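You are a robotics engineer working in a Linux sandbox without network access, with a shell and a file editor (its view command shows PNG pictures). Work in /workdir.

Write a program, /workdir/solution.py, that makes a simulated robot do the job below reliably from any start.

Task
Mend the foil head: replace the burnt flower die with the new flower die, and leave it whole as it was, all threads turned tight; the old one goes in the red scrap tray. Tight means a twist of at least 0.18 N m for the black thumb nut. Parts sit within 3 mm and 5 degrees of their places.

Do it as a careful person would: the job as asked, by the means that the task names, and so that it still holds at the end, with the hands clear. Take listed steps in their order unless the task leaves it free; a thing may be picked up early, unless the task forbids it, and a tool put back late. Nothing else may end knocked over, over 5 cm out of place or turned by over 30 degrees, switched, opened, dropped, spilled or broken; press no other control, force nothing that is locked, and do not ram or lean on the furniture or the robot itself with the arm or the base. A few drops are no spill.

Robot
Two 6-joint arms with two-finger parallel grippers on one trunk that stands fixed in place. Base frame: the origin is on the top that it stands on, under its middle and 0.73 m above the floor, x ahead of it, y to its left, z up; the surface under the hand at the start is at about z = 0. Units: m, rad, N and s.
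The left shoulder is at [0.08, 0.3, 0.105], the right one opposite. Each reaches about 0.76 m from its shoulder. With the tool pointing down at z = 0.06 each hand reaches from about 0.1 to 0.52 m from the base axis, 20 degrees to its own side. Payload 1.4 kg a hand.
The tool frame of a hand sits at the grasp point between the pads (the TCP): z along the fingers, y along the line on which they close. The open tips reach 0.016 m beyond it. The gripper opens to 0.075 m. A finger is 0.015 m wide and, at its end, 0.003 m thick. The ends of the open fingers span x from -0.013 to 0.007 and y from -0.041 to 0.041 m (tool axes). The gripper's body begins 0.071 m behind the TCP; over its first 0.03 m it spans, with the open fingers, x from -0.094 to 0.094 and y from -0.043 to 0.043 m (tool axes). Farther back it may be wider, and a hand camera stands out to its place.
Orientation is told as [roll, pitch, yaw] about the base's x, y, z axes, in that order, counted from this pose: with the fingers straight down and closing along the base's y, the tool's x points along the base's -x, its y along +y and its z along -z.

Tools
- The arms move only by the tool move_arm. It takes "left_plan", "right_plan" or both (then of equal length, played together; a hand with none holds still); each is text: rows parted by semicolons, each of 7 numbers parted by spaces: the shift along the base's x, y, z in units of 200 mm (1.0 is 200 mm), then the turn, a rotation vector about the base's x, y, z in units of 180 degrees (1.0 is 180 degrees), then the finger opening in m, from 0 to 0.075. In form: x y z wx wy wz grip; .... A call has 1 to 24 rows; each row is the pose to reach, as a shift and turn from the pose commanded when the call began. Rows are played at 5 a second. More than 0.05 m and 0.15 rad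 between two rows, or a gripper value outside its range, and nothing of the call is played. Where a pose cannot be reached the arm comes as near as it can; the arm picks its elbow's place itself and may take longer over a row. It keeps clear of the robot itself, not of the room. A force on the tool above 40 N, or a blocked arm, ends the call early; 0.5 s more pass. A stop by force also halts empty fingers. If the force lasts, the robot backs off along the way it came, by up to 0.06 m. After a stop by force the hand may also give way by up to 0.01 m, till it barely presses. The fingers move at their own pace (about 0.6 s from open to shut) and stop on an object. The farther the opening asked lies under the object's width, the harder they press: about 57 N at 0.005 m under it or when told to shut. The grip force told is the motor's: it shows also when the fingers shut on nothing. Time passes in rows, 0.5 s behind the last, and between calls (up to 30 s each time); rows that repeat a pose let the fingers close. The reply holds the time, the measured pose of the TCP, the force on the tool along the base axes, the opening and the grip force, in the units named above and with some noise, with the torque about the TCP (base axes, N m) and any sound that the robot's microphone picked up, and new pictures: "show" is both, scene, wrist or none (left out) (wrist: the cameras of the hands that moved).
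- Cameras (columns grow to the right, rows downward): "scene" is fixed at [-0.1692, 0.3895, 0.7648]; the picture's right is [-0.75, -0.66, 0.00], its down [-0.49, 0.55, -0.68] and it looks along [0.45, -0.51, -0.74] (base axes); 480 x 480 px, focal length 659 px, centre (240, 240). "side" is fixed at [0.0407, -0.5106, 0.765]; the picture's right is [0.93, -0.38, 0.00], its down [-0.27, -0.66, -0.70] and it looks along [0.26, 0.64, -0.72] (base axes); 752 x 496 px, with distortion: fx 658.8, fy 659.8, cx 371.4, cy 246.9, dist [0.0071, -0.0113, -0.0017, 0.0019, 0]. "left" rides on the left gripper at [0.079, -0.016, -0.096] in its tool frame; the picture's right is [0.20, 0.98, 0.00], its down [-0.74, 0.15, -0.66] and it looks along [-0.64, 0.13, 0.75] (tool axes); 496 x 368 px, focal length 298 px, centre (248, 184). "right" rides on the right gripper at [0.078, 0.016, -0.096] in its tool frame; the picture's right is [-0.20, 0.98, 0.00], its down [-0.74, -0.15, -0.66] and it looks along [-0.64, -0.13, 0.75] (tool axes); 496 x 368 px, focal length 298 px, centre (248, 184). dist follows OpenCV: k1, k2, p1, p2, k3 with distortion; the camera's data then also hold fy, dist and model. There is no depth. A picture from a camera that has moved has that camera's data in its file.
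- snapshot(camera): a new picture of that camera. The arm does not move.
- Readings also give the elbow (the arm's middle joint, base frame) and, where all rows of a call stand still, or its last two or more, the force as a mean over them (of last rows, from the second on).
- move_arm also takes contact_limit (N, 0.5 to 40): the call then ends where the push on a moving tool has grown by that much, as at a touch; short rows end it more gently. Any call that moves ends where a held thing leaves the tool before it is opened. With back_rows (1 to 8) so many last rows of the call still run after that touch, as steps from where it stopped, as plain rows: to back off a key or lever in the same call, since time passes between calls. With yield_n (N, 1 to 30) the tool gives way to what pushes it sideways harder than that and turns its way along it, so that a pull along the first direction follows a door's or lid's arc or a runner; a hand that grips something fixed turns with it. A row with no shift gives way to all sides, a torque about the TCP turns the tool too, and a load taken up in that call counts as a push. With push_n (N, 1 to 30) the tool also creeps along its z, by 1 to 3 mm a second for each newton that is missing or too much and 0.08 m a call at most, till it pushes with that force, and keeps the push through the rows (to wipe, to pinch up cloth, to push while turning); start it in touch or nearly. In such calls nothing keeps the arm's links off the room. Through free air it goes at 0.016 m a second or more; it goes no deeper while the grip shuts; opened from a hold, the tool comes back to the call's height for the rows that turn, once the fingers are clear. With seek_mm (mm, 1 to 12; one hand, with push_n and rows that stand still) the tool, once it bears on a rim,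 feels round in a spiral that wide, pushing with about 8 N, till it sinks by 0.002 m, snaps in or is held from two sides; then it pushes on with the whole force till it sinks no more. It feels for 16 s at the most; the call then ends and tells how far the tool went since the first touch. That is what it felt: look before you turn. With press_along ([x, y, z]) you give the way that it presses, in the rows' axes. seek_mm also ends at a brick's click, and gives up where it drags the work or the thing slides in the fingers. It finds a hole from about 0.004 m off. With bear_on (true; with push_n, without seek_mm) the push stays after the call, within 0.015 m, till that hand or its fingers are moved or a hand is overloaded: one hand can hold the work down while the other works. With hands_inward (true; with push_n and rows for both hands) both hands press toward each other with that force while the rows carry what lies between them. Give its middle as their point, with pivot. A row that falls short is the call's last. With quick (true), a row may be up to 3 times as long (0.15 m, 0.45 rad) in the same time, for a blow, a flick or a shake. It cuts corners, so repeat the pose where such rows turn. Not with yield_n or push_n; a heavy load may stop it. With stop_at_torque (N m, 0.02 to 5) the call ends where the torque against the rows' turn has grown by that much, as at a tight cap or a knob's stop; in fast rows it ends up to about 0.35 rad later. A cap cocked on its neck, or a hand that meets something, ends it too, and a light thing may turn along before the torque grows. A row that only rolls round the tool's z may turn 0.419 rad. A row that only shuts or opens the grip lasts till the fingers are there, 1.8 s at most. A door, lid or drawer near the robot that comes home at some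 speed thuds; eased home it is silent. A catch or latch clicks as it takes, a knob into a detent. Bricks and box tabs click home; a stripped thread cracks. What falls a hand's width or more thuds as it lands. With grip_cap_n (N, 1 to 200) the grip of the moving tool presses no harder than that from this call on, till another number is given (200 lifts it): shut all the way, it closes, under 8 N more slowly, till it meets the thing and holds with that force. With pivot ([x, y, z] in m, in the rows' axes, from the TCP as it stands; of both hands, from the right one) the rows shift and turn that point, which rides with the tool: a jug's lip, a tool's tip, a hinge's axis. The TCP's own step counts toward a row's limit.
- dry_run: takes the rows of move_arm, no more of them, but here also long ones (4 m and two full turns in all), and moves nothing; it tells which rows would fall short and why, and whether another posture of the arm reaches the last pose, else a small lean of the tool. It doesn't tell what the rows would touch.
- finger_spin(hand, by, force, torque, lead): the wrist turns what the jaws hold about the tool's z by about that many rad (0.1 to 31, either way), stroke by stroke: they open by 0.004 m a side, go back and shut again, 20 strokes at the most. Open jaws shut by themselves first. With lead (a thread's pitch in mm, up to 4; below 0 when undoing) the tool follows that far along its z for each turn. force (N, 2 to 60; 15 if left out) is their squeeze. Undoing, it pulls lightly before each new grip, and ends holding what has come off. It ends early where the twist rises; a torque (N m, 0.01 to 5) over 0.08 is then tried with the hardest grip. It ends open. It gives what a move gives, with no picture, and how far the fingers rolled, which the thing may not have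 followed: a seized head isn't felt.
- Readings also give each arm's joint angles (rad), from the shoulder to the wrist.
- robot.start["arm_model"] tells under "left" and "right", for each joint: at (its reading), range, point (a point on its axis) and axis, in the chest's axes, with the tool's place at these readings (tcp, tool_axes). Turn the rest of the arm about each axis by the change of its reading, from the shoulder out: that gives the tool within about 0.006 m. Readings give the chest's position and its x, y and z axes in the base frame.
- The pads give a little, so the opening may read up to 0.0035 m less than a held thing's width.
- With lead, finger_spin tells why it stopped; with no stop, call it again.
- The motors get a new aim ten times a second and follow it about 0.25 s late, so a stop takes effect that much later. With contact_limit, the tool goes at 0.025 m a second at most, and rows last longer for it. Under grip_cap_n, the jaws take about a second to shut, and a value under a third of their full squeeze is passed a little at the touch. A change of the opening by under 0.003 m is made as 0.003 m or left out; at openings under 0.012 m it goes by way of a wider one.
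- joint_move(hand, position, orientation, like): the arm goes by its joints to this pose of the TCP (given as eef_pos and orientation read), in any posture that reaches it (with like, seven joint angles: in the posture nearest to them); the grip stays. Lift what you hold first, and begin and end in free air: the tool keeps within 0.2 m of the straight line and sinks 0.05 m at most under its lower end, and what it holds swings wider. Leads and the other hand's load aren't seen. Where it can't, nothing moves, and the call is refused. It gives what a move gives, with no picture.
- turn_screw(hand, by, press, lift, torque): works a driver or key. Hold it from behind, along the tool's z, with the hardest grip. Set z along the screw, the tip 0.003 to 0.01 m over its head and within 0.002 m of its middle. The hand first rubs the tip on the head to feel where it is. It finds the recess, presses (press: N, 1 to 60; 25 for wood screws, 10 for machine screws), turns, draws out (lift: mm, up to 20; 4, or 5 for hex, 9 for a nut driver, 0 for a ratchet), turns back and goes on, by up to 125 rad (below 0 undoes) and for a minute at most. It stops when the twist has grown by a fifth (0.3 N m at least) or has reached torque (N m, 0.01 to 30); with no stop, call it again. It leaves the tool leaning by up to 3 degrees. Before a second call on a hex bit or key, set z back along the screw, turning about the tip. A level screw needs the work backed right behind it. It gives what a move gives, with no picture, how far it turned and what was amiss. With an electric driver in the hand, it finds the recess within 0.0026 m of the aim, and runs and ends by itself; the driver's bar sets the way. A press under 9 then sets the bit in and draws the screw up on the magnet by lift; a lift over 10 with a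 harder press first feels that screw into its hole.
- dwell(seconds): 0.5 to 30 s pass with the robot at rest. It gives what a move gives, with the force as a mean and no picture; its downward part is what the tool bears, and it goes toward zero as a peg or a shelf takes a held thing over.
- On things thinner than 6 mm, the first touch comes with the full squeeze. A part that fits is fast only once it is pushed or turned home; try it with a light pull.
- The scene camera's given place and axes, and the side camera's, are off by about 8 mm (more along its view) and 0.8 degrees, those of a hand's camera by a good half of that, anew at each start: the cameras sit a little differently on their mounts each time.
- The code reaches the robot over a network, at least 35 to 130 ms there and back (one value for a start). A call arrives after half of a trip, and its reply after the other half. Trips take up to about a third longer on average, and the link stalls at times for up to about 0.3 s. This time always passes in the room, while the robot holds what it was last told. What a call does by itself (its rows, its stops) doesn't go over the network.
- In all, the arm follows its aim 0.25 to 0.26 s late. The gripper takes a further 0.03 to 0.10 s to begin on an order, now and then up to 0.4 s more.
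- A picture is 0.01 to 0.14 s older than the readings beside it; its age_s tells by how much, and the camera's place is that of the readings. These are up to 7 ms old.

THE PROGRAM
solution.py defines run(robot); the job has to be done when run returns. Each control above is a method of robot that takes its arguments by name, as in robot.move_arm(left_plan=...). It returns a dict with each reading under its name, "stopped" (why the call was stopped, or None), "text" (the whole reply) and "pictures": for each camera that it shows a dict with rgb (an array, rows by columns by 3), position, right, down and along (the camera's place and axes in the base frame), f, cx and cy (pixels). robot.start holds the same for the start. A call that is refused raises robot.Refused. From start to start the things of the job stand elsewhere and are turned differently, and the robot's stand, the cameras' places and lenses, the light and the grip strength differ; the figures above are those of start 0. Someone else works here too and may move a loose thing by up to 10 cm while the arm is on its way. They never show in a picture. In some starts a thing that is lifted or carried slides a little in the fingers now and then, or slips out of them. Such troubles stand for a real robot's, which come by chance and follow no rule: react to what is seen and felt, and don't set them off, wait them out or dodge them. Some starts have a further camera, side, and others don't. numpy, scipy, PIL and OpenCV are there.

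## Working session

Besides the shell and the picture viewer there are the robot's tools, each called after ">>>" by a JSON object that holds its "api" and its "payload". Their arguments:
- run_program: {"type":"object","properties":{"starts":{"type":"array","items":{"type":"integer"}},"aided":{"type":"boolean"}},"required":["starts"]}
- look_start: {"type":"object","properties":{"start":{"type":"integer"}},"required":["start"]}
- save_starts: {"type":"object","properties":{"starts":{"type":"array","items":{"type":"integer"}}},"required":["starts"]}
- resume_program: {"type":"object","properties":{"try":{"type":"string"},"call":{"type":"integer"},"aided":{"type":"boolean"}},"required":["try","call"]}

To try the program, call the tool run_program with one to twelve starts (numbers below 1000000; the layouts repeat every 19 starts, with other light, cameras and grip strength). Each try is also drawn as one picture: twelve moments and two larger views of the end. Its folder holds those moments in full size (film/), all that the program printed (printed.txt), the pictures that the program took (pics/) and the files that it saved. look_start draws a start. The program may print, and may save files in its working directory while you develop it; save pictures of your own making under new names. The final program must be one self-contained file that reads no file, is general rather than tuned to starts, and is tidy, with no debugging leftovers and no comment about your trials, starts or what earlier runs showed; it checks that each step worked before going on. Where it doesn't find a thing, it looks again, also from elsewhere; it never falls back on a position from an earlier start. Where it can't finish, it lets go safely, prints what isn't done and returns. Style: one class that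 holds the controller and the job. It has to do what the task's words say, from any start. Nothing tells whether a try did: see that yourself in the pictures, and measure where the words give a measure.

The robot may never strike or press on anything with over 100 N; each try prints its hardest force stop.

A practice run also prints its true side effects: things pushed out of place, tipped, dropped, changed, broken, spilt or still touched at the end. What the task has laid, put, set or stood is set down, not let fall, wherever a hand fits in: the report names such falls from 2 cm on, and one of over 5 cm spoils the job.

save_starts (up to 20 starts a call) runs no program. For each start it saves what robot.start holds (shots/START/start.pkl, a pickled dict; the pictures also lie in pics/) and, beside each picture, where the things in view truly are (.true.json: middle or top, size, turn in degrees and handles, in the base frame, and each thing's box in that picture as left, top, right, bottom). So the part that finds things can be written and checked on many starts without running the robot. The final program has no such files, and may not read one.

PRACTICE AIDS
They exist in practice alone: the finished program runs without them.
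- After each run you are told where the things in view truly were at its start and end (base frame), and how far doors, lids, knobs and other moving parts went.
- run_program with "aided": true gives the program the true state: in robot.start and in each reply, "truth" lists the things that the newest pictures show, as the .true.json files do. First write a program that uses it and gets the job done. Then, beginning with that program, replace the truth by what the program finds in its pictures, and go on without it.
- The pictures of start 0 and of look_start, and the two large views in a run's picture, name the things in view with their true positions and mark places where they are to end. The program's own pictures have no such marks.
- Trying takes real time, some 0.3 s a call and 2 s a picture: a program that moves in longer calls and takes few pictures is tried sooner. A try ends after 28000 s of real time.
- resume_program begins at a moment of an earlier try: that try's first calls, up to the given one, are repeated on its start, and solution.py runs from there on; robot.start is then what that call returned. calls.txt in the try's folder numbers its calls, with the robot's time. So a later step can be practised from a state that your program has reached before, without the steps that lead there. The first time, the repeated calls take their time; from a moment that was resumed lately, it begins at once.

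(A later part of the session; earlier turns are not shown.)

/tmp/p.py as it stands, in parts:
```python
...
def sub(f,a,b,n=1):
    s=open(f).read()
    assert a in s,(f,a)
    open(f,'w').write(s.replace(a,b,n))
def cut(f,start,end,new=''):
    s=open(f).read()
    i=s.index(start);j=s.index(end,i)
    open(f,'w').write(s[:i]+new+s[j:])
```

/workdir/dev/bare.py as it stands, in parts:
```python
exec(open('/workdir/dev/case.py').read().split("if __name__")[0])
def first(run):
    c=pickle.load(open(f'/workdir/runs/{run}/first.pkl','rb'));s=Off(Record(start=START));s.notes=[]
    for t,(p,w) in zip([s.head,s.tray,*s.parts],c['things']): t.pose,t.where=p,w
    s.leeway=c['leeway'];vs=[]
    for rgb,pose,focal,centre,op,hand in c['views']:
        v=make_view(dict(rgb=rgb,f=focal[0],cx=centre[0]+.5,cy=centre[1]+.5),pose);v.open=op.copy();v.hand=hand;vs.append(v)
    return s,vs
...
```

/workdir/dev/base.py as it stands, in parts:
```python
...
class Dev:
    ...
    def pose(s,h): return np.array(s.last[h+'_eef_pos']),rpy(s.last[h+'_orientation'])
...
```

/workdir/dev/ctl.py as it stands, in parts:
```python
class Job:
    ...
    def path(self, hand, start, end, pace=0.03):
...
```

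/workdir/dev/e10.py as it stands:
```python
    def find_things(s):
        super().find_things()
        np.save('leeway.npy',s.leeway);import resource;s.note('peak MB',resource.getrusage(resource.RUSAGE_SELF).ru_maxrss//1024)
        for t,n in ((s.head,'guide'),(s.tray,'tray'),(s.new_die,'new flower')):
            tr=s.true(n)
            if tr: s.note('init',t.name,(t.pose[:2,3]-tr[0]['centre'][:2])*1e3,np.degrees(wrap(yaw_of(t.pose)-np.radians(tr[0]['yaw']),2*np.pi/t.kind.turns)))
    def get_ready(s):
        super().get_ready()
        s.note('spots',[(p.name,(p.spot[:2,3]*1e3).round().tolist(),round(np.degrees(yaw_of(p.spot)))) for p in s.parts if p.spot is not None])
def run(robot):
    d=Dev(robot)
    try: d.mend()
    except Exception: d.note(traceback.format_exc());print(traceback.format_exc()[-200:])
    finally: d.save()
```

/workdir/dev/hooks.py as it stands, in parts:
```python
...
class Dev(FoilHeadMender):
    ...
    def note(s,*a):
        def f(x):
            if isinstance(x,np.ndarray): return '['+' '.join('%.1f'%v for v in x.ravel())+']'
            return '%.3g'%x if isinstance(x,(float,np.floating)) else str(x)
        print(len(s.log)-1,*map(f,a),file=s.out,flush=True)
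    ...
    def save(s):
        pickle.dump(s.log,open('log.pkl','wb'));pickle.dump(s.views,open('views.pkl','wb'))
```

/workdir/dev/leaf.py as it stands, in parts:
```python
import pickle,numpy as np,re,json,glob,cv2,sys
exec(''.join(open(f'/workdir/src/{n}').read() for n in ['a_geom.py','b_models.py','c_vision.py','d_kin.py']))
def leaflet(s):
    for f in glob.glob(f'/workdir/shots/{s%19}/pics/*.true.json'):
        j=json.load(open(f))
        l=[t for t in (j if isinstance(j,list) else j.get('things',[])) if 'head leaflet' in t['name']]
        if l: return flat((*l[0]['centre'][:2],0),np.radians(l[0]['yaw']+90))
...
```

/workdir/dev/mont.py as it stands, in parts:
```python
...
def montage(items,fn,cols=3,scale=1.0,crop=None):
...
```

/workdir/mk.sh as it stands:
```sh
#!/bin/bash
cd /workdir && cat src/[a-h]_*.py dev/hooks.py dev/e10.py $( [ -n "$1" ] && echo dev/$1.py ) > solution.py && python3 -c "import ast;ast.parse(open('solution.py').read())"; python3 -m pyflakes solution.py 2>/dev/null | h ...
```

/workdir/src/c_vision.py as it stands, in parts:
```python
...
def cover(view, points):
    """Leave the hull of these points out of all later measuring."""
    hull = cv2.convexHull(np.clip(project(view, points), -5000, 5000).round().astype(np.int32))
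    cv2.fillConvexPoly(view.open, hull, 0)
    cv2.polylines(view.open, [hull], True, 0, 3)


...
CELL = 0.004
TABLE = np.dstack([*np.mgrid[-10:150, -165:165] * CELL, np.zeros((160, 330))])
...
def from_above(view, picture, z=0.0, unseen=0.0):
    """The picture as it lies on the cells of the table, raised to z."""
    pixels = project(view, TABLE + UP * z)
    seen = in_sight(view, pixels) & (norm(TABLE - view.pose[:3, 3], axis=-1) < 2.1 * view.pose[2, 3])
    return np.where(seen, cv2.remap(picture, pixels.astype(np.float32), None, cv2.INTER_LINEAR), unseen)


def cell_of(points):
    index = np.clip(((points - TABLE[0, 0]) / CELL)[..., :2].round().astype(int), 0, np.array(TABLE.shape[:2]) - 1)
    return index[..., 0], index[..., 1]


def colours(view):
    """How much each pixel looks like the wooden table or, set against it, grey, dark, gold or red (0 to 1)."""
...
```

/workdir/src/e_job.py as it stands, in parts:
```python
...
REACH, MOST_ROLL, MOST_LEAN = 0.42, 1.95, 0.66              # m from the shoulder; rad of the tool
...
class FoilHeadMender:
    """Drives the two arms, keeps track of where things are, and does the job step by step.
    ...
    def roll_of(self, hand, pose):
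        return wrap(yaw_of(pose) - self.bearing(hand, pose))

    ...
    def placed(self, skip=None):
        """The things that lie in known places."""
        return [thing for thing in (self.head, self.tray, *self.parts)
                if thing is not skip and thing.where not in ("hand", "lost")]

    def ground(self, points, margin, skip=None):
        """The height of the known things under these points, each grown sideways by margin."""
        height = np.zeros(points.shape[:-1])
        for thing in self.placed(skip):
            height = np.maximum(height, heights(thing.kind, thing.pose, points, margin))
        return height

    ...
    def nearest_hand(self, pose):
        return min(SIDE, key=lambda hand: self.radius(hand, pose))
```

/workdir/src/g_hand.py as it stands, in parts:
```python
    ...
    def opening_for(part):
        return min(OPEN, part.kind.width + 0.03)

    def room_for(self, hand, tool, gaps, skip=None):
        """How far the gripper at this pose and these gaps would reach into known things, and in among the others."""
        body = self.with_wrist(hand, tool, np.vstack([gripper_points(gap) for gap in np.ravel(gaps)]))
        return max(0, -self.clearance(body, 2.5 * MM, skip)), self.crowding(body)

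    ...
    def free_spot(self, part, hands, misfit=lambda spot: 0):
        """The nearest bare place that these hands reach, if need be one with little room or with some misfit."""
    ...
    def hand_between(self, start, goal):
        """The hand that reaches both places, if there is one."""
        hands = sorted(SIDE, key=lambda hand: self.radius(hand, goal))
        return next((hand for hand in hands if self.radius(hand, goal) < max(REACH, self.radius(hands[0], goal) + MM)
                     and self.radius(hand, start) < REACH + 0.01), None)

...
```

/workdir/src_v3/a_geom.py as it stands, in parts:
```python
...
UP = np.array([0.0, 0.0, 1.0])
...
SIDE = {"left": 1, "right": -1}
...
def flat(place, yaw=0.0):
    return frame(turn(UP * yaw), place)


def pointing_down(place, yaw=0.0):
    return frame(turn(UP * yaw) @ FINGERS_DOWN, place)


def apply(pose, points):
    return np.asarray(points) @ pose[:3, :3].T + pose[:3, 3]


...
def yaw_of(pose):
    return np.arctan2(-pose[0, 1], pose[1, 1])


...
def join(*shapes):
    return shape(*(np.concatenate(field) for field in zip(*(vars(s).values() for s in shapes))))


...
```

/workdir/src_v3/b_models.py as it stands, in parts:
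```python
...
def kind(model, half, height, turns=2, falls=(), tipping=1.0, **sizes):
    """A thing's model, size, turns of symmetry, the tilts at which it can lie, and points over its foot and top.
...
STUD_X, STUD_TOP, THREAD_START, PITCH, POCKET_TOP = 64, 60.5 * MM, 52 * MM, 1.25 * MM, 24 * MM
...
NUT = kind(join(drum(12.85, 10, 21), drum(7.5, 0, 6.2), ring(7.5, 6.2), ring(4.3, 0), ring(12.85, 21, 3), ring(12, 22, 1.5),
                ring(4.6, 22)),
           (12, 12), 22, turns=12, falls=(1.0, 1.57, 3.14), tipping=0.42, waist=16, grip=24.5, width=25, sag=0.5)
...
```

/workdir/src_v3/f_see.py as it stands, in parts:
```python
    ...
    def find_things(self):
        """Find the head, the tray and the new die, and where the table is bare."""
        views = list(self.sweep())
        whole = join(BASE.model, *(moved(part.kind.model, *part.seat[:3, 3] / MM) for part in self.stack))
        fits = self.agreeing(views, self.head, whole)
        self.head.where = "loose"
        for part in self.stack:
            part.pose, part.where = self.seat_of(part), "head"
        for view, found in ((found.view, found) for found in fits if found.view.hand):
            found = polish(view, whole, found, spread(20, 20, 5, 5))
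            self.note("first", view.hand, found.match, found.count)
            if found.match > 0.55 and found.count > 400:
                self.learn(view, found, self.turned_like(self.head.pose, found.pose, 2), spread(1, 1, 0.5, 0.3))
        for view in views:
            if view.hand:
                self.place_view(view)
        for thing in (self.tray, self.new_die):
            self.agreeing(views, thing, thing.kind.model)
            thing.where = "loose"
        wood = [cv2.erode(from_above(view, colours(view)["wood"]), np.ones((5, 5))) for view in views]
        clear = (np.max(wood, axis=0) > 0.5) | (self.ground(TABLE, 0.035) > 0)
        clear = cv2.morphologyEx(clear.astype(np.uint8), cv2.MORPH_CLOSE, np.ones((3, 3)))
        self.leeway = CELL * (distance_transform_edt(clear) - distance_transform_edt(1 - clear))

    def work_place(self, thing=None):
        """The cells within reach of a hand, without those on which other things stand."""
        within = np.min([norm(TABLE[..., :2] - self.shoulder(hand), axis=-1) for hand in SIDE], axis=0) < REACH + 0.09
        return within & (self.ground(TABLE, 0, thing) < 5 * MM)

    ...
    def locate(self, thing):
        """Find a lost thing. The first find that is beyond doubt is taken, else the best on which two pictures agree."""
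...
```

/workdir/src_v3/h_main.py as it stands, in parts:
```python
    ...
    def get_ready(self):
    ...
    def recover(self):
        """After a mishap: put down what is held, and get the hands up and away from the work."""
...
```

View /tmp/m.png

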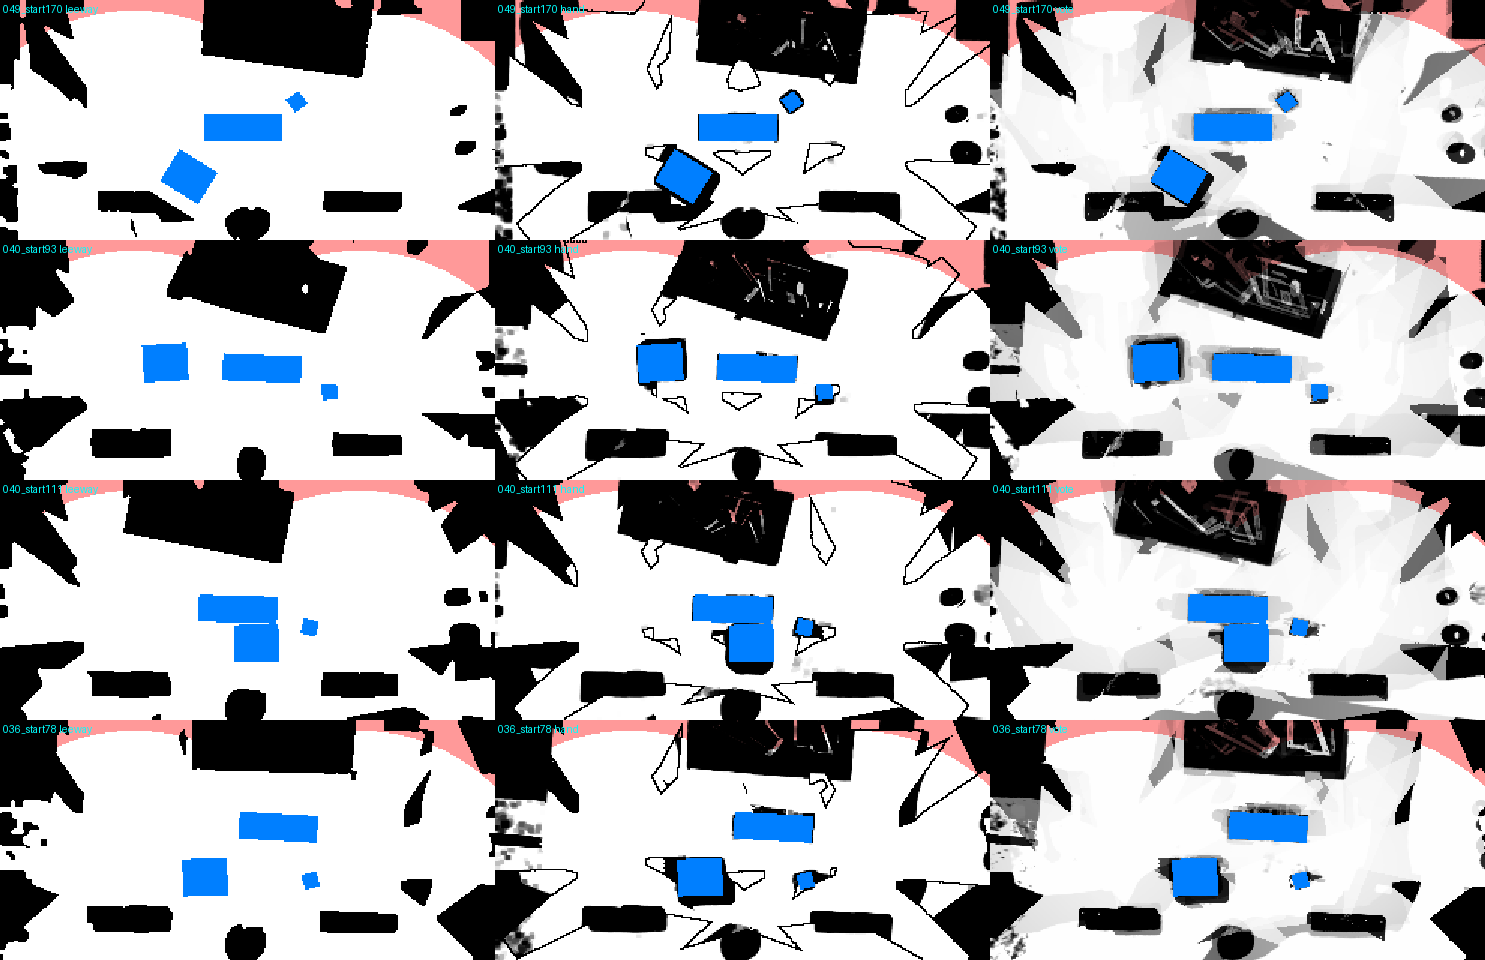

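```bash
cd /workdir && cat > dev/bare2.py <<'E'
src=open('/workdir/dev/bare.py').read();exec(src[:src.rindex('if __name')])
ims=[]
for run in sorted(r.split('/')[-2] for r in glob.glob('/workdir/runs/*/first.pkl')):
    s,views=first(run)
    wood = np.array([from_above(view, colours(view)["wood"], unseen=-1) for view in views])
    weights = (wood >= 0) / np.array([norm(TABLE - view.pose[:3, 3], axis=-1) ** 2 for view in views])
    out=[]
    for th in (0.15,0.25):
        agreed = (weights * wood).sum(0) > th * weights.sum(0)
        clear = np.max([cv2.erode(share * agreed, np.ones((5, 5))) for share in wood], axis=0) > 0.5
        clear = clear | (s.ground(TABLE, 0.035) > 0)
        clear = cv2.morphologyEx(clear.astype(np.uint8), cv2.MORPH_CLOSE, np.ones((3, 3)))
        L = CELL * (distance_transform_edt(clear) - distance_transform_edt(1 - clear))
        mid=(abs(TABLE[...,1])<.42)&(TABLE[...,0]>.14)&(TABLE[...,0]<.5)
        seal=s.head.pose[:3,3]+(.04,-.565,0)
        out.append('lost %d seal %.0f'%(((s.leeway>0)&(L<0)&mid).sum(),L[cell_of(seal)]*1e3))
        if th==float(sys.argv[1]):
            im=np.dstack([s.leeway>0,L>0,L>0])*1.;im[s.ground(TABLE,0)>0]=(0,.5,1)
            ims.append((run,(im[::-1,::-1]*255).astype(np.uint8)))
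    print(run,'old seal %.0f'%(s.leeway[cell_of(seal)]*1e3),*out,sep=' | ')
montage(ims,'/tmp/m.png',5)
E
python3 dev/bare2.py 0.25
```

```text
036_start75 | old seal -18 | lost 298 seal -18 | lost 307 seal -18
036_start76 | old seal -24 | lost 694 seal -24 | lost 708 seal -24
036_start77 | old seal -12 | lost 529 seal -16 | lost 542 seal -16
036_start78 | old seal -13 | lost 203 seal -13 | lost 241 seal -13
036_start79 | old seal -22 | lost 87 seal -22 | lost 95 seal -22
036_start80 | old seal -4 | lost 131 seal -4 | lost 179 seal -12
036_start81 | old seal -20 | lost 254 seal -26 | lost 281 seal -26
036_start82 | old seal -22 | lost 275 seal -22 | lost 303 seal -22
036_start83 | old seal -23 | lost 78 seal -23 | lost 132 seal -23
036_start84 | old seal -14 | lost 119 seal -14 | lost 135 seal -14
036_start85 | old seal 136 | lost 401 seal 136 | lost 410 seal 136
036_start86 | old seal -11 | lost 141 seal -11 | lost 168 seal -11
040_start108 | old seal -13 | lost 27 seal -13 | lost 29 seal -13
040_start111 | old seal -14 | lost 244 seal -14 | lost 268 seal -14
040_start113 | old seal -16 | lost 369 seal -16 | lost 416 seal -16
040_start114 | old seal -20 | lost 243 seal -20 | lost 281 seal -20
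040_start116 | old seal -8 | lost 213 seal -8 | lost 223 seal -8
040_start123 | old seal 124 | lost 340 seal 124 | lost 400 seal 124
040_start91 | old seal -8 | lost 164 seal -14 | lost 178 seal -14
040_start93 | old seal 4 | lost 412 seal -6 | lost 421 seal -6
045_start132 | old seal -16 | lost 117 seal -16 | lost 125 seal -16
045_start136 | old seal -20 | lost 133 seal -20 | lost 200 seal -20
045_start139 | old seal -20 | lost 190 seal -20 | lost 213 seal -20
045_start141 | old seal -14 | lost 125 seal -20 | lost 146 seal -20
045_start142 | old seal 132 | lost 26 seal 132 | lost 77 seal 132
045_start145 | old seal -20 | lost 88 seal -20 | lost 118 seal -20
045_start147 | old seal 257 | lost 182 seal 257 | lost 184 seal 257
045_start150 | old seal 104 | lost 582 seal -4 | lost 611 seal -4
049_start170 | old seal -12 | lost 430 seal -20 | lost 440 seal -20
```

View /tmp/m.png

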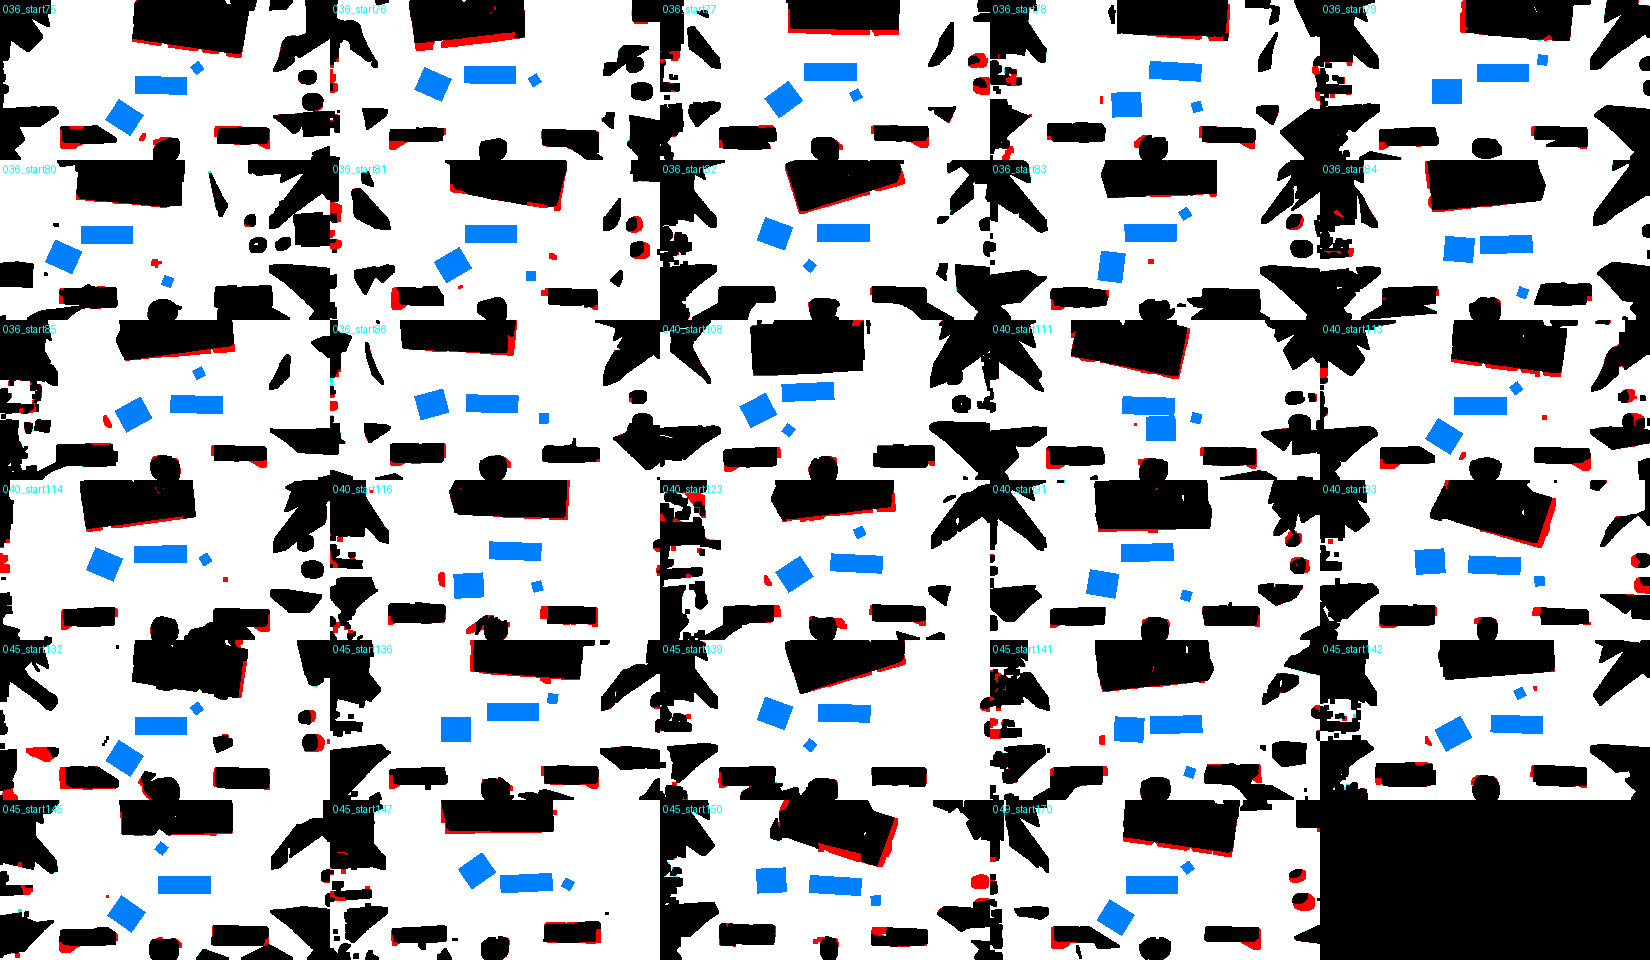

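```bash
cd /workdir && cat > dev/bare2.py <<'E'
src=open('/workdir/dev/bare.py').read();exec(src[:src.rindex('if __name')])
ims=[]
for run in sorted(r.split('/')[-2] for r in glob.glob('/workdir/runs/*/first.pkl')):
    s,views=first(run)
    wood=[from_above(view, colours(view)["wood"]) for view in views]
    close=[view for view in views if view.hand]
    for view, thing in itertools.product(close, s.placed()):
        cover(view, apply(thing.pose, thing.kind.hull*(1.25,1.25,1.1)))
    near=np.max([from_above(view, colours(view)["wood"], unseen=-1) for view in close],axis=0)
    out=[]
    for th in (0.1,0.3):
        agreed = (near<0)|(near>th)
        agreed=cv2.morphologyEx(agreed.astype(np.uint8), cv2.MORPH_CLOSE, np.ones((int(sys.argv[2]),)*2))
        clear = np.max([cv2.erode(share * agreed, np.ones((5, 5))) for share in wood], axis=0) > 0.5
        clear = clear | (s.ground(TABLE, 0.035) > 0)
        clear = cv2.morphologyEx(clear.astype(np.uint8), cv2.MORPH_CLOSE, np.ones((3, 3)))
        L = CELL * (distance_transform_edt(clear) - distance_transform_edt(1 - clear))
        mid=(abs(TABLE[...,1])<.42)&(TABLE[...,0]>.14)&(TABLE[...,0]<.5)
        seal=s.head.pose[:3,3]+(.04,-.565,0)
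        out.append('%d/%.0f'%(((s.leeway>0.025)&(L<0)&mid).sum(),L[cell_of(seal)]*1e3))
        if th==float(sys.argv[1]):
            im=np.dstack([s.leeway>0,L>0,L>0])*1.;im[s.ground(TABLE,0)>0]=(0,.5,1)
            ims.append((run,(im[::-1,::-1]*255).astype(np.uint8)))
    print(run[9:],*out,end=' | ')
montage(ims,'/tmp/m.png',5)
E
python3 dev/bare2.py 0.3 3
```

```text
75 0/-18 0/-18 | 76 111/-24 118/-24 | 77 0/-16 0/-16 | 78 0/-13 0/-13 | 79 0/-22 0/-22 | 80 0/-4 0/-4 | 81 0/-26 0/-26 | 82 0/-22 0/-22 | 83 0/-23 0/-23 | 84 0/-14 0/-14 | 85 1/136 2/136 | 86 6/-11 8/-11 | 108 0/-13 0/-13 | 111 0/-14 0/-14 | 113 0/-16 0/-16 | 114 0/-20 0/-20 | 116 0/-8 0/-8 | 123 1/124 2/124 | 91 0/-12 0/-16 | 93 12/-6 13/-6 | 132 0/-16 0/-16 | 136 3/-20 3/-20 | 139 0/-20 0/-20 | 141 0/-20 0/-20 | 142 0/132 0/132 | 145 0/-20 0/-20 | 147 0/257 0/257 | 150 33/-4 34/-4 | 170 0/-20 0/-20 | 
```

View /tmp/m.png

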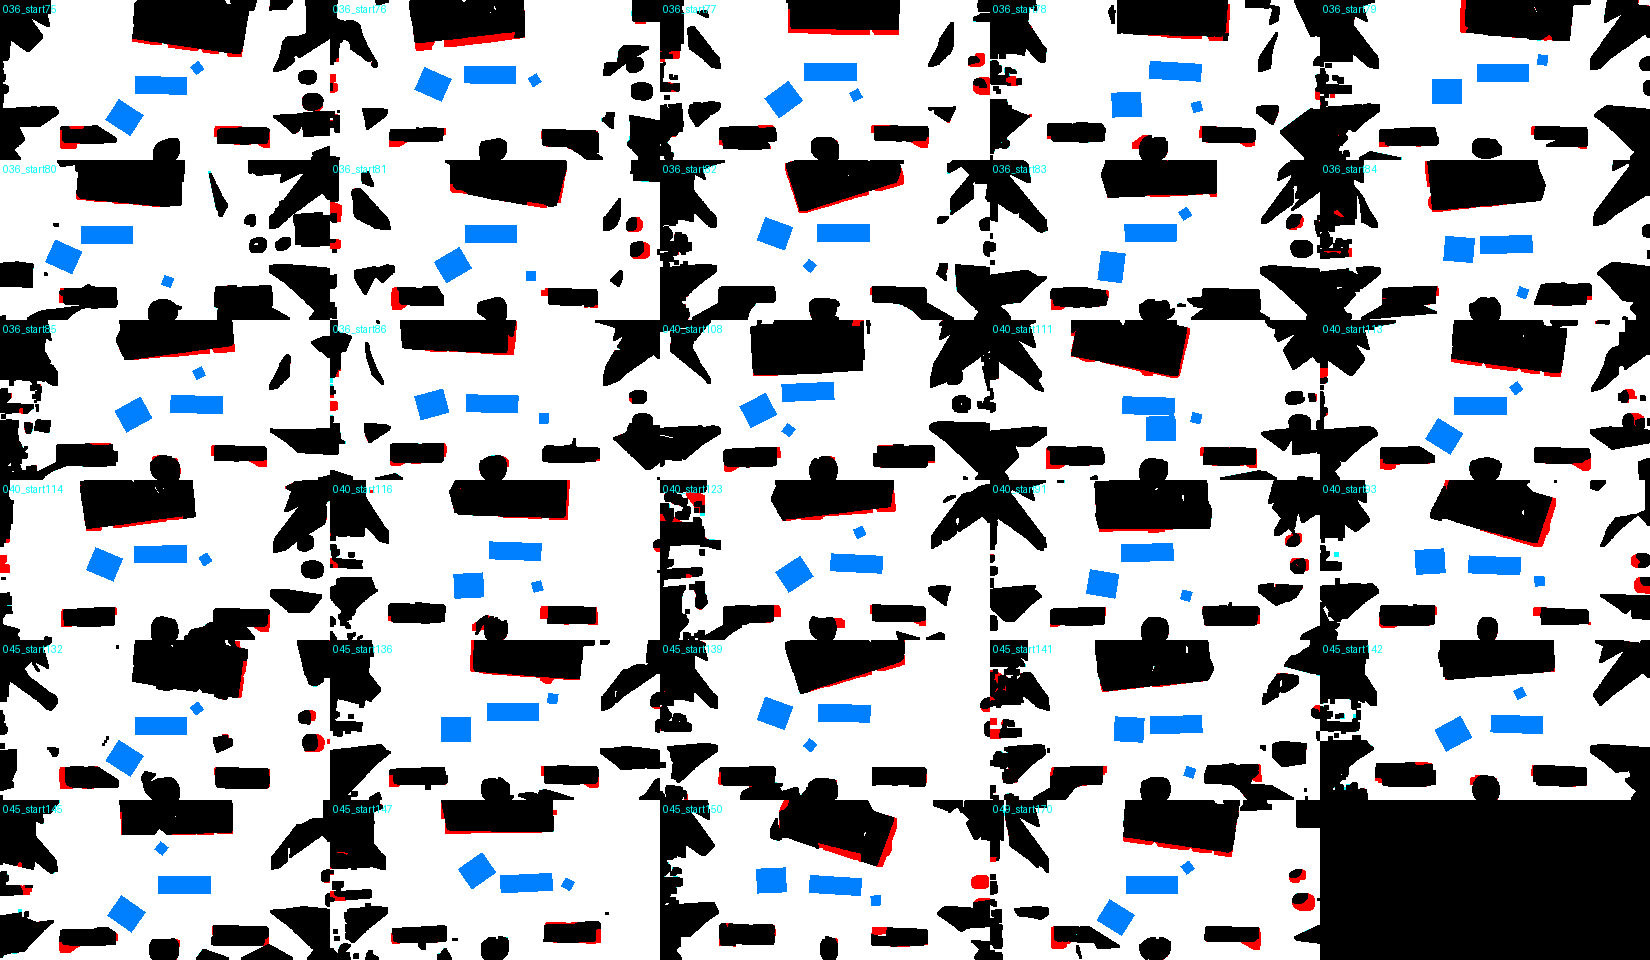

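```bash
cd /workdir && cp -r src src_v4 && cd src && grep -n "wood = \[cv2.erode" -B3 -A5 f_see.py && python3 - <<'E'
import sys; sys.path.insert(0,'../dev')
from p import *
cut('f_see.py','        wood = [cv2.erode(from_above','    def work_place','''        self.map_table(views)

    def map_table(self, views):
        """Note how far each cell is from things that are not the job's.

        The table is bare where some picture shows wood, unless the hands, which see it closer, all gainsay that."""
        wood = [from_above(view, colours(view)["wood"]) for view in views]
        close = [view for view in views if view.hand]
        for view, thing in itertools.product(close, self.placed()):
            cover(view, apply(thing.pose, thing.kind.hull * (1.25, 1.25, 1.1)))
        agreed = closed(abs(np.max([from_above(view, colours(view)["wood"], unseen=-1) for view in close], axis=0)) > 0.3)
        bare = np.max([cv2.erode(share * agreed, np.ones((5, 5))) for share in wood], axis=0) > 0.5
        clear = closed(bare | (self.ground(TABLE, 0.035) > 0))
        self.leeway = CELL * (distance_transform_edt(clear) - distance_transform_edt(1 - clear))

''')
sub('c_vision.py','def cell_of(points):','''def closed(cells):
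    """These cells with the narrow gaps between them filled."""
    return cv2.morphologyEx(cells.astype(np.uint8), cv2.MORPH_CLOSE, np.ones((3, 3)))


def cell_of(points):''')
E
cd .. && cat dev/spots.py | head -40; cat dev/leaf.py
```

```text
82-        for thing in (self.tray, self.new_die):
83-            self.agreeing(views, thing, thing.kind.model)
84-            thing.where = "loose"
85:        wood = [cv2.erode(from_above(view, colours(view)["wood"]), np.ones((5, 5))) for view in views]
86-        clear = (np.max(wood, axis=0) > 0.5) | (self.ground(TABLE, 0.035) > 0)
87-        clear = cv2.morphologyEx(clear.astype(np.uint8), cv2.MORPH_CLOSE, np.ones((3, 3)))
88-        self.leeway = CELL * (distance_transform_edt(clear) - distance_transform_edt(1 - clear))
89-
90-    def work_place(self, thing=None):
import pickle,glob,json,os,sys
from PIL import Image
def load(src):
    g={};exec(''.join(open(f).read()+'\n' for f in sorted(glob.glob(f'/workdir/{src}/[a-h]_*.py'))),g);return g
import numpy as np,cv2
runs={}
for r in sorted(glob.glob('/workdir/runs/0[34]*/leeway.npy')):
    d=os.path.dirname(r);runs[int(d.split('start')[-1])%19]=d
def truth(l):
    out={}
    for f in glob.glob(f'/workdir/shots/{l}/pics/*.true.json'):
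        j=json.load(open(f))
        for t in (j if isinstance(j,list) else j.get('things',[])):
            if 'centre' in t: out[t['name']]=t
    return out
tiles=[]
for l,d in sorted(runs.items()):
    start=pickle.load(open(d+'/log.pkl','rb'))[0][2];L=np.load(d+'/leeway.npy');T=truth(l)
    im=np.dstack([np.clip(128-L*1500,0,255)*(L<0),np.clip(40+L*600,0,120)*(L>0),(abs(L)<.005)*255]).astype(np.uint8)
    im=np.ascontiguousarray(cv2.resize(im[::-1,::-1],None,fx=1.3,fy=1.3,interpolation=0))
    for src,col in (('src_v3',(120,120,255)),('src',(255,255,0))):
        g=load(src);M=g['FoilHeadMender'];M.note=lambda *a:None
        class R: pass
        R.start=start;m=M(R);m.leeway=L
        P=lambda n:g['flat']((*T[n]['centre'][:2],0),np.radians(T[n]['yaw']))
        def find():
            m.head.pose,m.tray.pose,m.new_die.pose=P('silver foil guide'),P('red scrap tray'),P('new flower die')
            for t in (m.head,m.tray,m.new_die): t.where='loose'
            for p in m.stack: p.pose,p.where=m.seat_of(p),'head'
        m.find_things=find
        for a in m.arms.values(): a.mount=1
        m.get_ready()
        def box(k,pose,c):
            s=k.half;Q=g['apply'](pose,[(a*s[0],b*s[1],0) for a,b in((1,1),(1,-1),(-1,-1),(-1,1))])
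            cv2.polylines(im,[np.c_[(164-Q[:,1]/.004)*1.3,(149-Q[:,0]/.004)*1.3].astype(np.int32)],True,c)
        for t in (m.head,m.tray,m.new_die): box(t.kind,t.pose,(255,255,255))
        for p in m.parts:
            if p.spot is not None: box(p.kind,p.spot,col)
        if src=='src': print(l,os.path.basename(d),[(p.name[-5:],(p.spot[:2,3]*100).round().astype(int).tolist(),round(100*m.awkward(m.nearest_hand(p.pose),p.spot)),round(100*L[g['cell_of'](p.spot[:3,3])])) for p in m.parts if p.spot is not None])
    cv2.putText(im,str(l),(5,20),0,.6,(255,255,255),2);tiles.append(im[:,30:-30])
import pickle,numpy as np,re,json,glob,cv2,sys
exec(''.join(open(f'/workdir/src/{n}').read() for n in ['a_geom.py','b_models.py','c_vision.py','d_kin.py']))
def leaflet(s):
    for f in glob.glob(f'/workdir/shots/{s%19}/pics/*.true.json'):
        j=json.load(open(f))
        l=[t for t in (j if isinstance(j,list) else j.get('things',[])) if 'head leaflet' in t['name']]
        if l: return flat((*l[0]['centre'][:2],0),np.radians(l[0]['yaw']+90))
MOT=np.array(list(itertools.product((0,50,103),(-32,0,32),(-32,32))))*MM
def dist(L,P,slope=.65):
    p=apply(inv(L),P);z=np.clip(p[:,2],0,.265)
    dx=(-.0965+slope*z-p[:,0])*.84;dy=abs(p[:,1])-.21;dz=p[:,2]-.265
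    d=np.c_[dx,dy,dz];return np.where(d.max(1)>0,norm(np.maximum(d,0),axis=1),d.max(1))
if __name__=='__main__':
  for run in sorted(sum((glob.glob('/workdir/runs/'+a) for a in sys.argv[1:]),[])):
    log=pickle.load(open(run+'/log.pkl','rb'));L=leaflet(int(run.split('start')[-1]));r=log[0][2];ev=[]
    for n,(c,k,o) in enumerate(log):
        if c=='move_arm':
            h='left' if 'left_plan' in k else 'right'
            T0=frame(Rotation.from_euler('xyz',r[h+'_orientation']).as_matrix()@FINGERS_DOWN,r[h+'_eef_pos'])
            best=(9,)
            for row in k[h+'_plan'].split(';')[::2]:
                row=np.array(row.split(),float);T=nudge(T0,row[:6]*ROW_UNITS);T[0,3]-=.006
                w=apply(T,(-.045,0,-.166));b=np.arctan2(w[1]-.3*SIDE[h],w[0]-.06)
                best=min(best,(dist(L,apply(flat(w,b),MOT)).min(),n,'motor',h,tuple((T[:3,3]*1e3).round().astype(int).tolist())),(dist(L,apply(T,gripper_points(o[h+'_finger_gap']))).min(),n,'hand',h,tuple((T[:3,3]*1e3).round().astype(int).tolist())))
            if n>6: ev.append(best)
        if 'left_eef_pos' in o: r=o
    print(run.split('/')[-1],[('%.0f'%(e[0]*1e3),*e[1:]) for e in sorted(ev)[:2]])
```

```bash
cd /workdir && cat > dev/mapcheck.py <<'E'
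src=open('/workdir/dev/bare.py').read();exec(src[:src.rindex('if __name')])
lf=open('/workdir/dev/leaf.py').read();exec(lf[lf.index('def leaflet'):lf.index('MOT=')]);import json
for run in sorted(r.split('/')[-2] for r in glob.glob('/workdir/runs/*/first.pkl')):
    s,views=first(run);old=s.leeway.copy();s.map_table(views);new=s.leeway;out=[];S=[]
    n=int(run.split('start')[1]);Lf=leaflet(n)
    foot=apply(Lf,[(-.0965,y,0) for y in np.linspace(-.2,.2,9)])
    for L in (old,new):
        s.leeway=L;s.find_things=lambda:None
        for p in s.parts: p.spot=None
        if not all(s.hand_between(s.head.pose, t.pose) for t in (s.tray, s.new_die)): s.old_die.spot = s.free_spot(s.old_die, SIDE)
        for p in s.stack[1:]: p.spot = s.free_spot(p, [s.nearest_hand(p.pose)])
        S.append(np.array([p.spot[:2,3] for p in s.stack[1:]]))
        cr=[]
        for p in (s.new_die,s.guide,s.old_die):
            h=s.hand_between(p.pose,s.head.pose) or s.nearest_hand(p.pose)
            G=[pointing_down(p.pose[:3,3]+UP*p.kind.grip,yaw_of(p.pose)+i*2*np.pi/p.kind.turns) for i in range(p.kind.turns)]
            cr.append(min(s.room_for(h,g,s.opening_for(p),p)[1] for g in G if abs(s.roll_of(h,g))<MOST_ROLL))
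        out.append('foot %3.0f..%3.0f crowd %s'%(L[cell_of(foot)].min()*1e3,L[cell_of(foot)].max()*1e3,' '.join('%.0f'%(c*1e3) for c in cr)))
    print(run[9:],'L%d'%(n%19),*out,'spots moved',(norm(S[0]-S[1],axis=1)*100).round().astype(int),sep=' | ',flush=True)
E
python3 dev/mapcheck.py
```

```text
75 | L18 | foot   4..  8 crowd 0 0 0 | foot -12..  4 crowd 8 0 0 | spots moved | [ 2  4  0 12]
76 | L0 | foot -20.. 20 crowd 0 0 0 | foot -20..  4 crowd 0 0 0 | spots moved | [ 0 47 16 22]
77 | L1 | foot  16.. 20 crowd 0 0 0 | foot  -8..  4 crowd 0 0 0 | spots moved | [ 6 37 16  0]
78 | L2 | foot   8.. 12 crowd 0 0 0 | foot -12.. 12 crowd 0 0 0 | spots moved | [0 0 0 0]
79 | L3 | foot -16.. -4 crowd 0 0 0 | foot -16.. -8 crowd 0 0 0 | spots moved | [0 0 0 0]
80 | L4 | foot -20..  4 crowd 0 0 0 | foot -24..  4 crowd 0 0 0 | spots moved | [0 0 0 0]
81 | L5 | foot -16..  6 crowd 0 0 0 | foot -16.. -4 crowd 0 0 0 | spots moved | [4 0 0 0]
82 | L6 | foot  -4.. 13 crowd 0 0 0 | foot -16.. -8 crowd 0 0 0 | spots moved | [ 2 14  0 14]
83 | L7 | foot  -8..  4 crowd 0 0 0 | foot -12.. -4 crowd 0 0 0 | spots moved | [0 0 0 0]
84 | L8 | foot  -8.. -4 crowd 0 0 0 | foot -12.. -4 crowd 0 0 0 | spots moved | [0 0 0 0]
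85 | L9 | foot   8.. 12 crowd 0 0 0 | foot -12..  8 crowd 0 0 0 | spots moved | [0 0 0 0]
86 | L10 | foot   4.. 12 crowd 0 0 0 | foot  -4.. 12 crowd 0 0 0 | spots moved | [0 0 0 4]
108 | L13 | foot -12..  8 crowd 0 0 0 | foot -16..  8 crowd 0 0 0 | spots moved | [0 4 0 7]
111 | L16 | foot  -8.. -4 crowd 0 0 0 | foot -23.. -6 crowd 0 0 0 | spots moved | [0 4 2 0]
113 | L18 | foot   4..  8 crowd 0 0 0 | foot -13..  6 crowd 8 0 0 | spots moved | [2 2 0 2]
114 | L0 | foot -20.. -4 crowd 0 0 0 | foot -20.. -8 crowd 0 0 0 | spots moved | [ 0  1  0 58]
116 | L2 | foot   4..  8 crowd 0 0 0 | foot  -8..  8 crowd 0 0 0 | spots moved | [0 0 0 0]
123 | L9 | foot   8.. 12 crowd 0 0 0 | foot -12..  4 crowd 0 0 0 | spots moved | [0 0 0 0]
91 | L15 | foot  -4.. -4 crowd 0 0 0 | foot -20.. -4 crowd 0 0 0 | spots moved | [ 0  2  1 25]
93 | L17 | foot -12..  4 crowd 0 0 0 | foot -14..  4 crowd 0 0 0 | spots moved | [ 0  0 28  0]
132 | L18 | foot -28.. -8 crowd 14 0 0 | foot -28.. -8 crowd 14 0 0 | spots moved | [0 0 0 0]
136 | L3 | foot  -8..  4 crowd 0 0 0 | foot -14.. -4 crowd 6 0 0 | spots moved | [0 2 0 0]
139 | L6 | foot -12.. -4 crowd 0 0 0 | foot -18.. -4 crowd 0 0 0 | spots moved | [ 4 11  0 18]
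141 | L8 | foot  -8.. -4 crowd 0 0 0 | foot -12.. -4 crowd 0 0 0 | spots moved | [0 0 0 0]
142 | L9 | foot -12..  8 crowd 0 0 0 | foot -12..  8 crowd 0 0 0 | spots moved | [0 0 0 0]
145 | L12 | foot  -8..  4 crowd 12 0 0 | foot -12..  4 crowd 12 0 0 | spots moved | [ 4  0 17 18]
147 | L14 | foot   4..  8 crowd 0 0 0 | foot -12..  8 crowd 0 0 0 | spots moved | [14  9 27 18]
150 | L17 | foot -14.. 25 crowd 0 0 0 | foot -13..  8 crowd 0 0 0 | spots moved | [0 0 4 0]
170 | L18 | foot   9.. 16 crowd 0 0 0 | foot  -9.. -4 crowd 4 0 0 | spots moved | [ 6  0  0 41]
```

```bash
cd /workdir && cat > dev/spots2.py <<'E'
src=open('/workdir/dev/bare.py').read();exec(src[:src.rindex('if __name')])
tiles=[]
for run in sorted(r.split('/')[-2] for r in glob.glob('/workdir/runs/*/first.pkl') if r.split('/')[-2].split('start')[1] in sys.argv[1:]):
    s,views=first(run);old=s.leeway.copy();s.map_table(views);new=L=s.leeway
    im=np.dstack([np.clip(128-L*1500,0,255)*(L<0),np.clip(40+L*600,0,120)*(L>0),(abs(L)<.005)*255]).astype(np.uint8)
    im=np.ascontiguousarray(cv2.resize(im[::-1,::-1],None,fx=1.5,fy=1.5,interpolation=0))
    def box(k,pose,c):
        h=k.half;Q=apply(pose,[(a*h[0],b*h[1],0) for a,b in((1,1),(1,-1),(-1,-1),(-1,1))])
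        cv2.polylines(im,[np.c_[(164-Q[:,1]/.004)*1.5,(149-Q[:,0]/.004)*1.5].astype(np.int32)],True,c)
    for t in (s.head,s.tray,s.new_die): box(t.kind,t.pose,(255,255,255))
    for L,col in ((old,(120,120,255)),(new,(255,255,0))):
        s.leeway=L
        for p in s.parts: p.spot=None
        if not all(s.hand_between(s.head.pose, t.pose) for t in (s.tray, s.new_die)): s.old_die.spot = s.free_spot(s.old_die, SIDE)
        for p in s.stack[1:]: p.spot = s.free_spot(p, [s.nearest_hand(p.pose)])
        for p in s.parts:
            if p.spot is not None: box(p.kind,p.spot,col)
    tiles.append((run,im[:,40:-40]))
montage(tiles,'/tmp/m.png',4)
E
python3 dev/spots2.py 75 76 77 82 114 91 93 139 145 147 170 108
```

```text
(no output)
```

View /tmp/m.png

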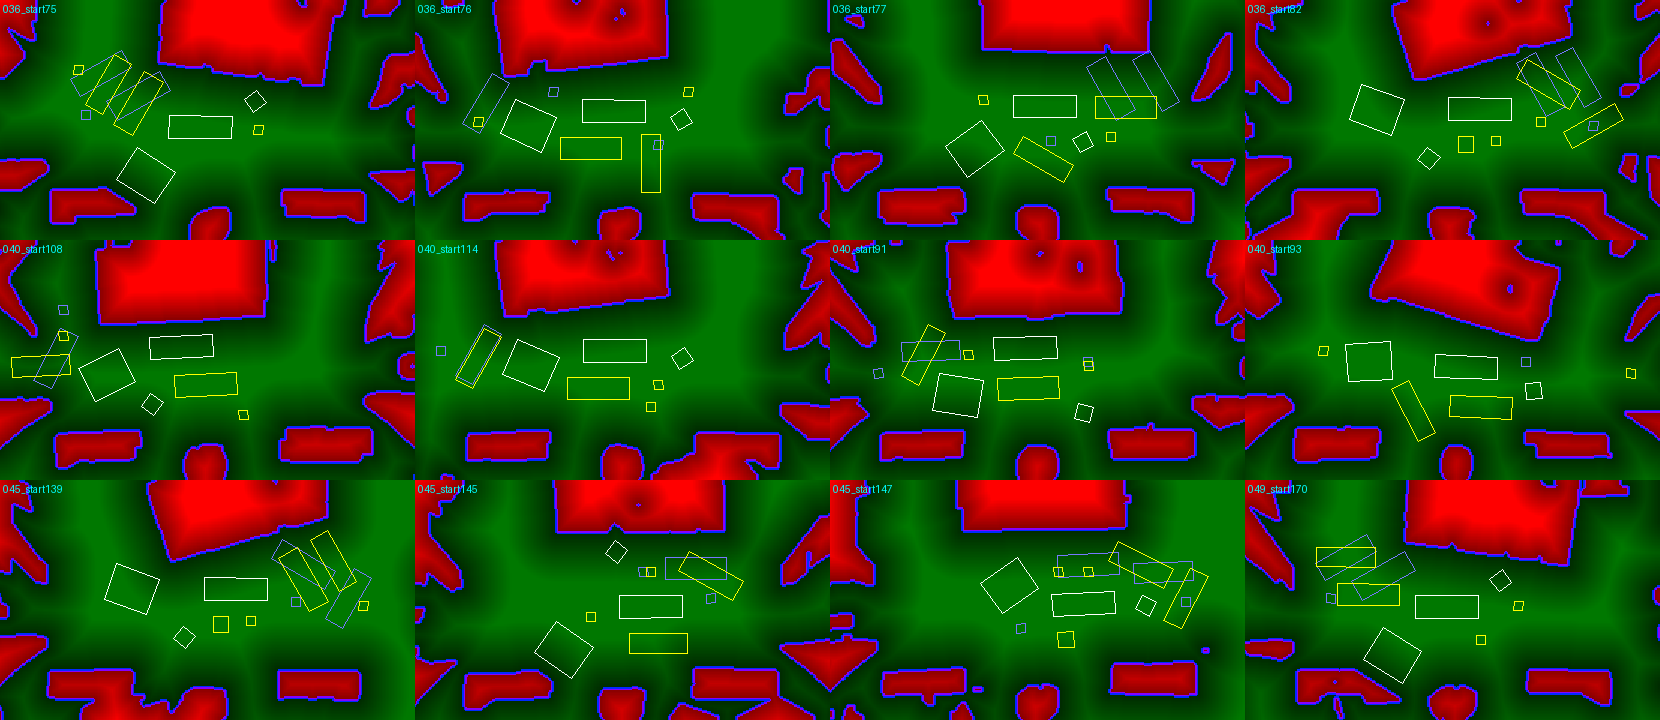

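```bash
cd /workdir && cat > dev/e22.py <<'E'
class Ghost(Dev):
    """practice only: looks for a nut that does not exist"""
    def examine(s,thing,near,views):
        T=[s.head,s.tray,*s.parts];n=len(s.log)-1
        pickle.dump(dict(things=[(t.pose,t.where) for t in T],near=near,leeway=s.leeway,
            views=[(v.rgb,v.pose,v.focal,v.centre,v.open,v.hand,v.tool,v.read) for v in views]),open('ghost%03d.pkl'%n,'wb'))
        return FoilHeadMender.examine(s,thing,near,views)
    def mend(s):
        s.get_ready();s.res=[]
        for place in (s.head.pose[:2,3]+(0,.08),(.33,-.33)):
            g=s.thing('ghost nut',NUT,["grey","dark"],(STUD_X,0,44));g.pose=flat((*place,.06));n=len(s.log)
            try: s.locate(g);s.res.append('FALSE %s'%(g.pose[:3,3]*1e3).round())
            except RuntimeError as e: s.res.append('none(%d)'%(len(s.log)-n))
            s.recover()
def run(robot):
    d=Ghost(robot);d.res=[]
    try: d.mend()
    except Exception: d.note(traceback.format_exc());print(traceback.format_exc()[-200:])
    finally: print(*d.res);d.save()
E
./mk.sh e22
```

```text
(no output)
```

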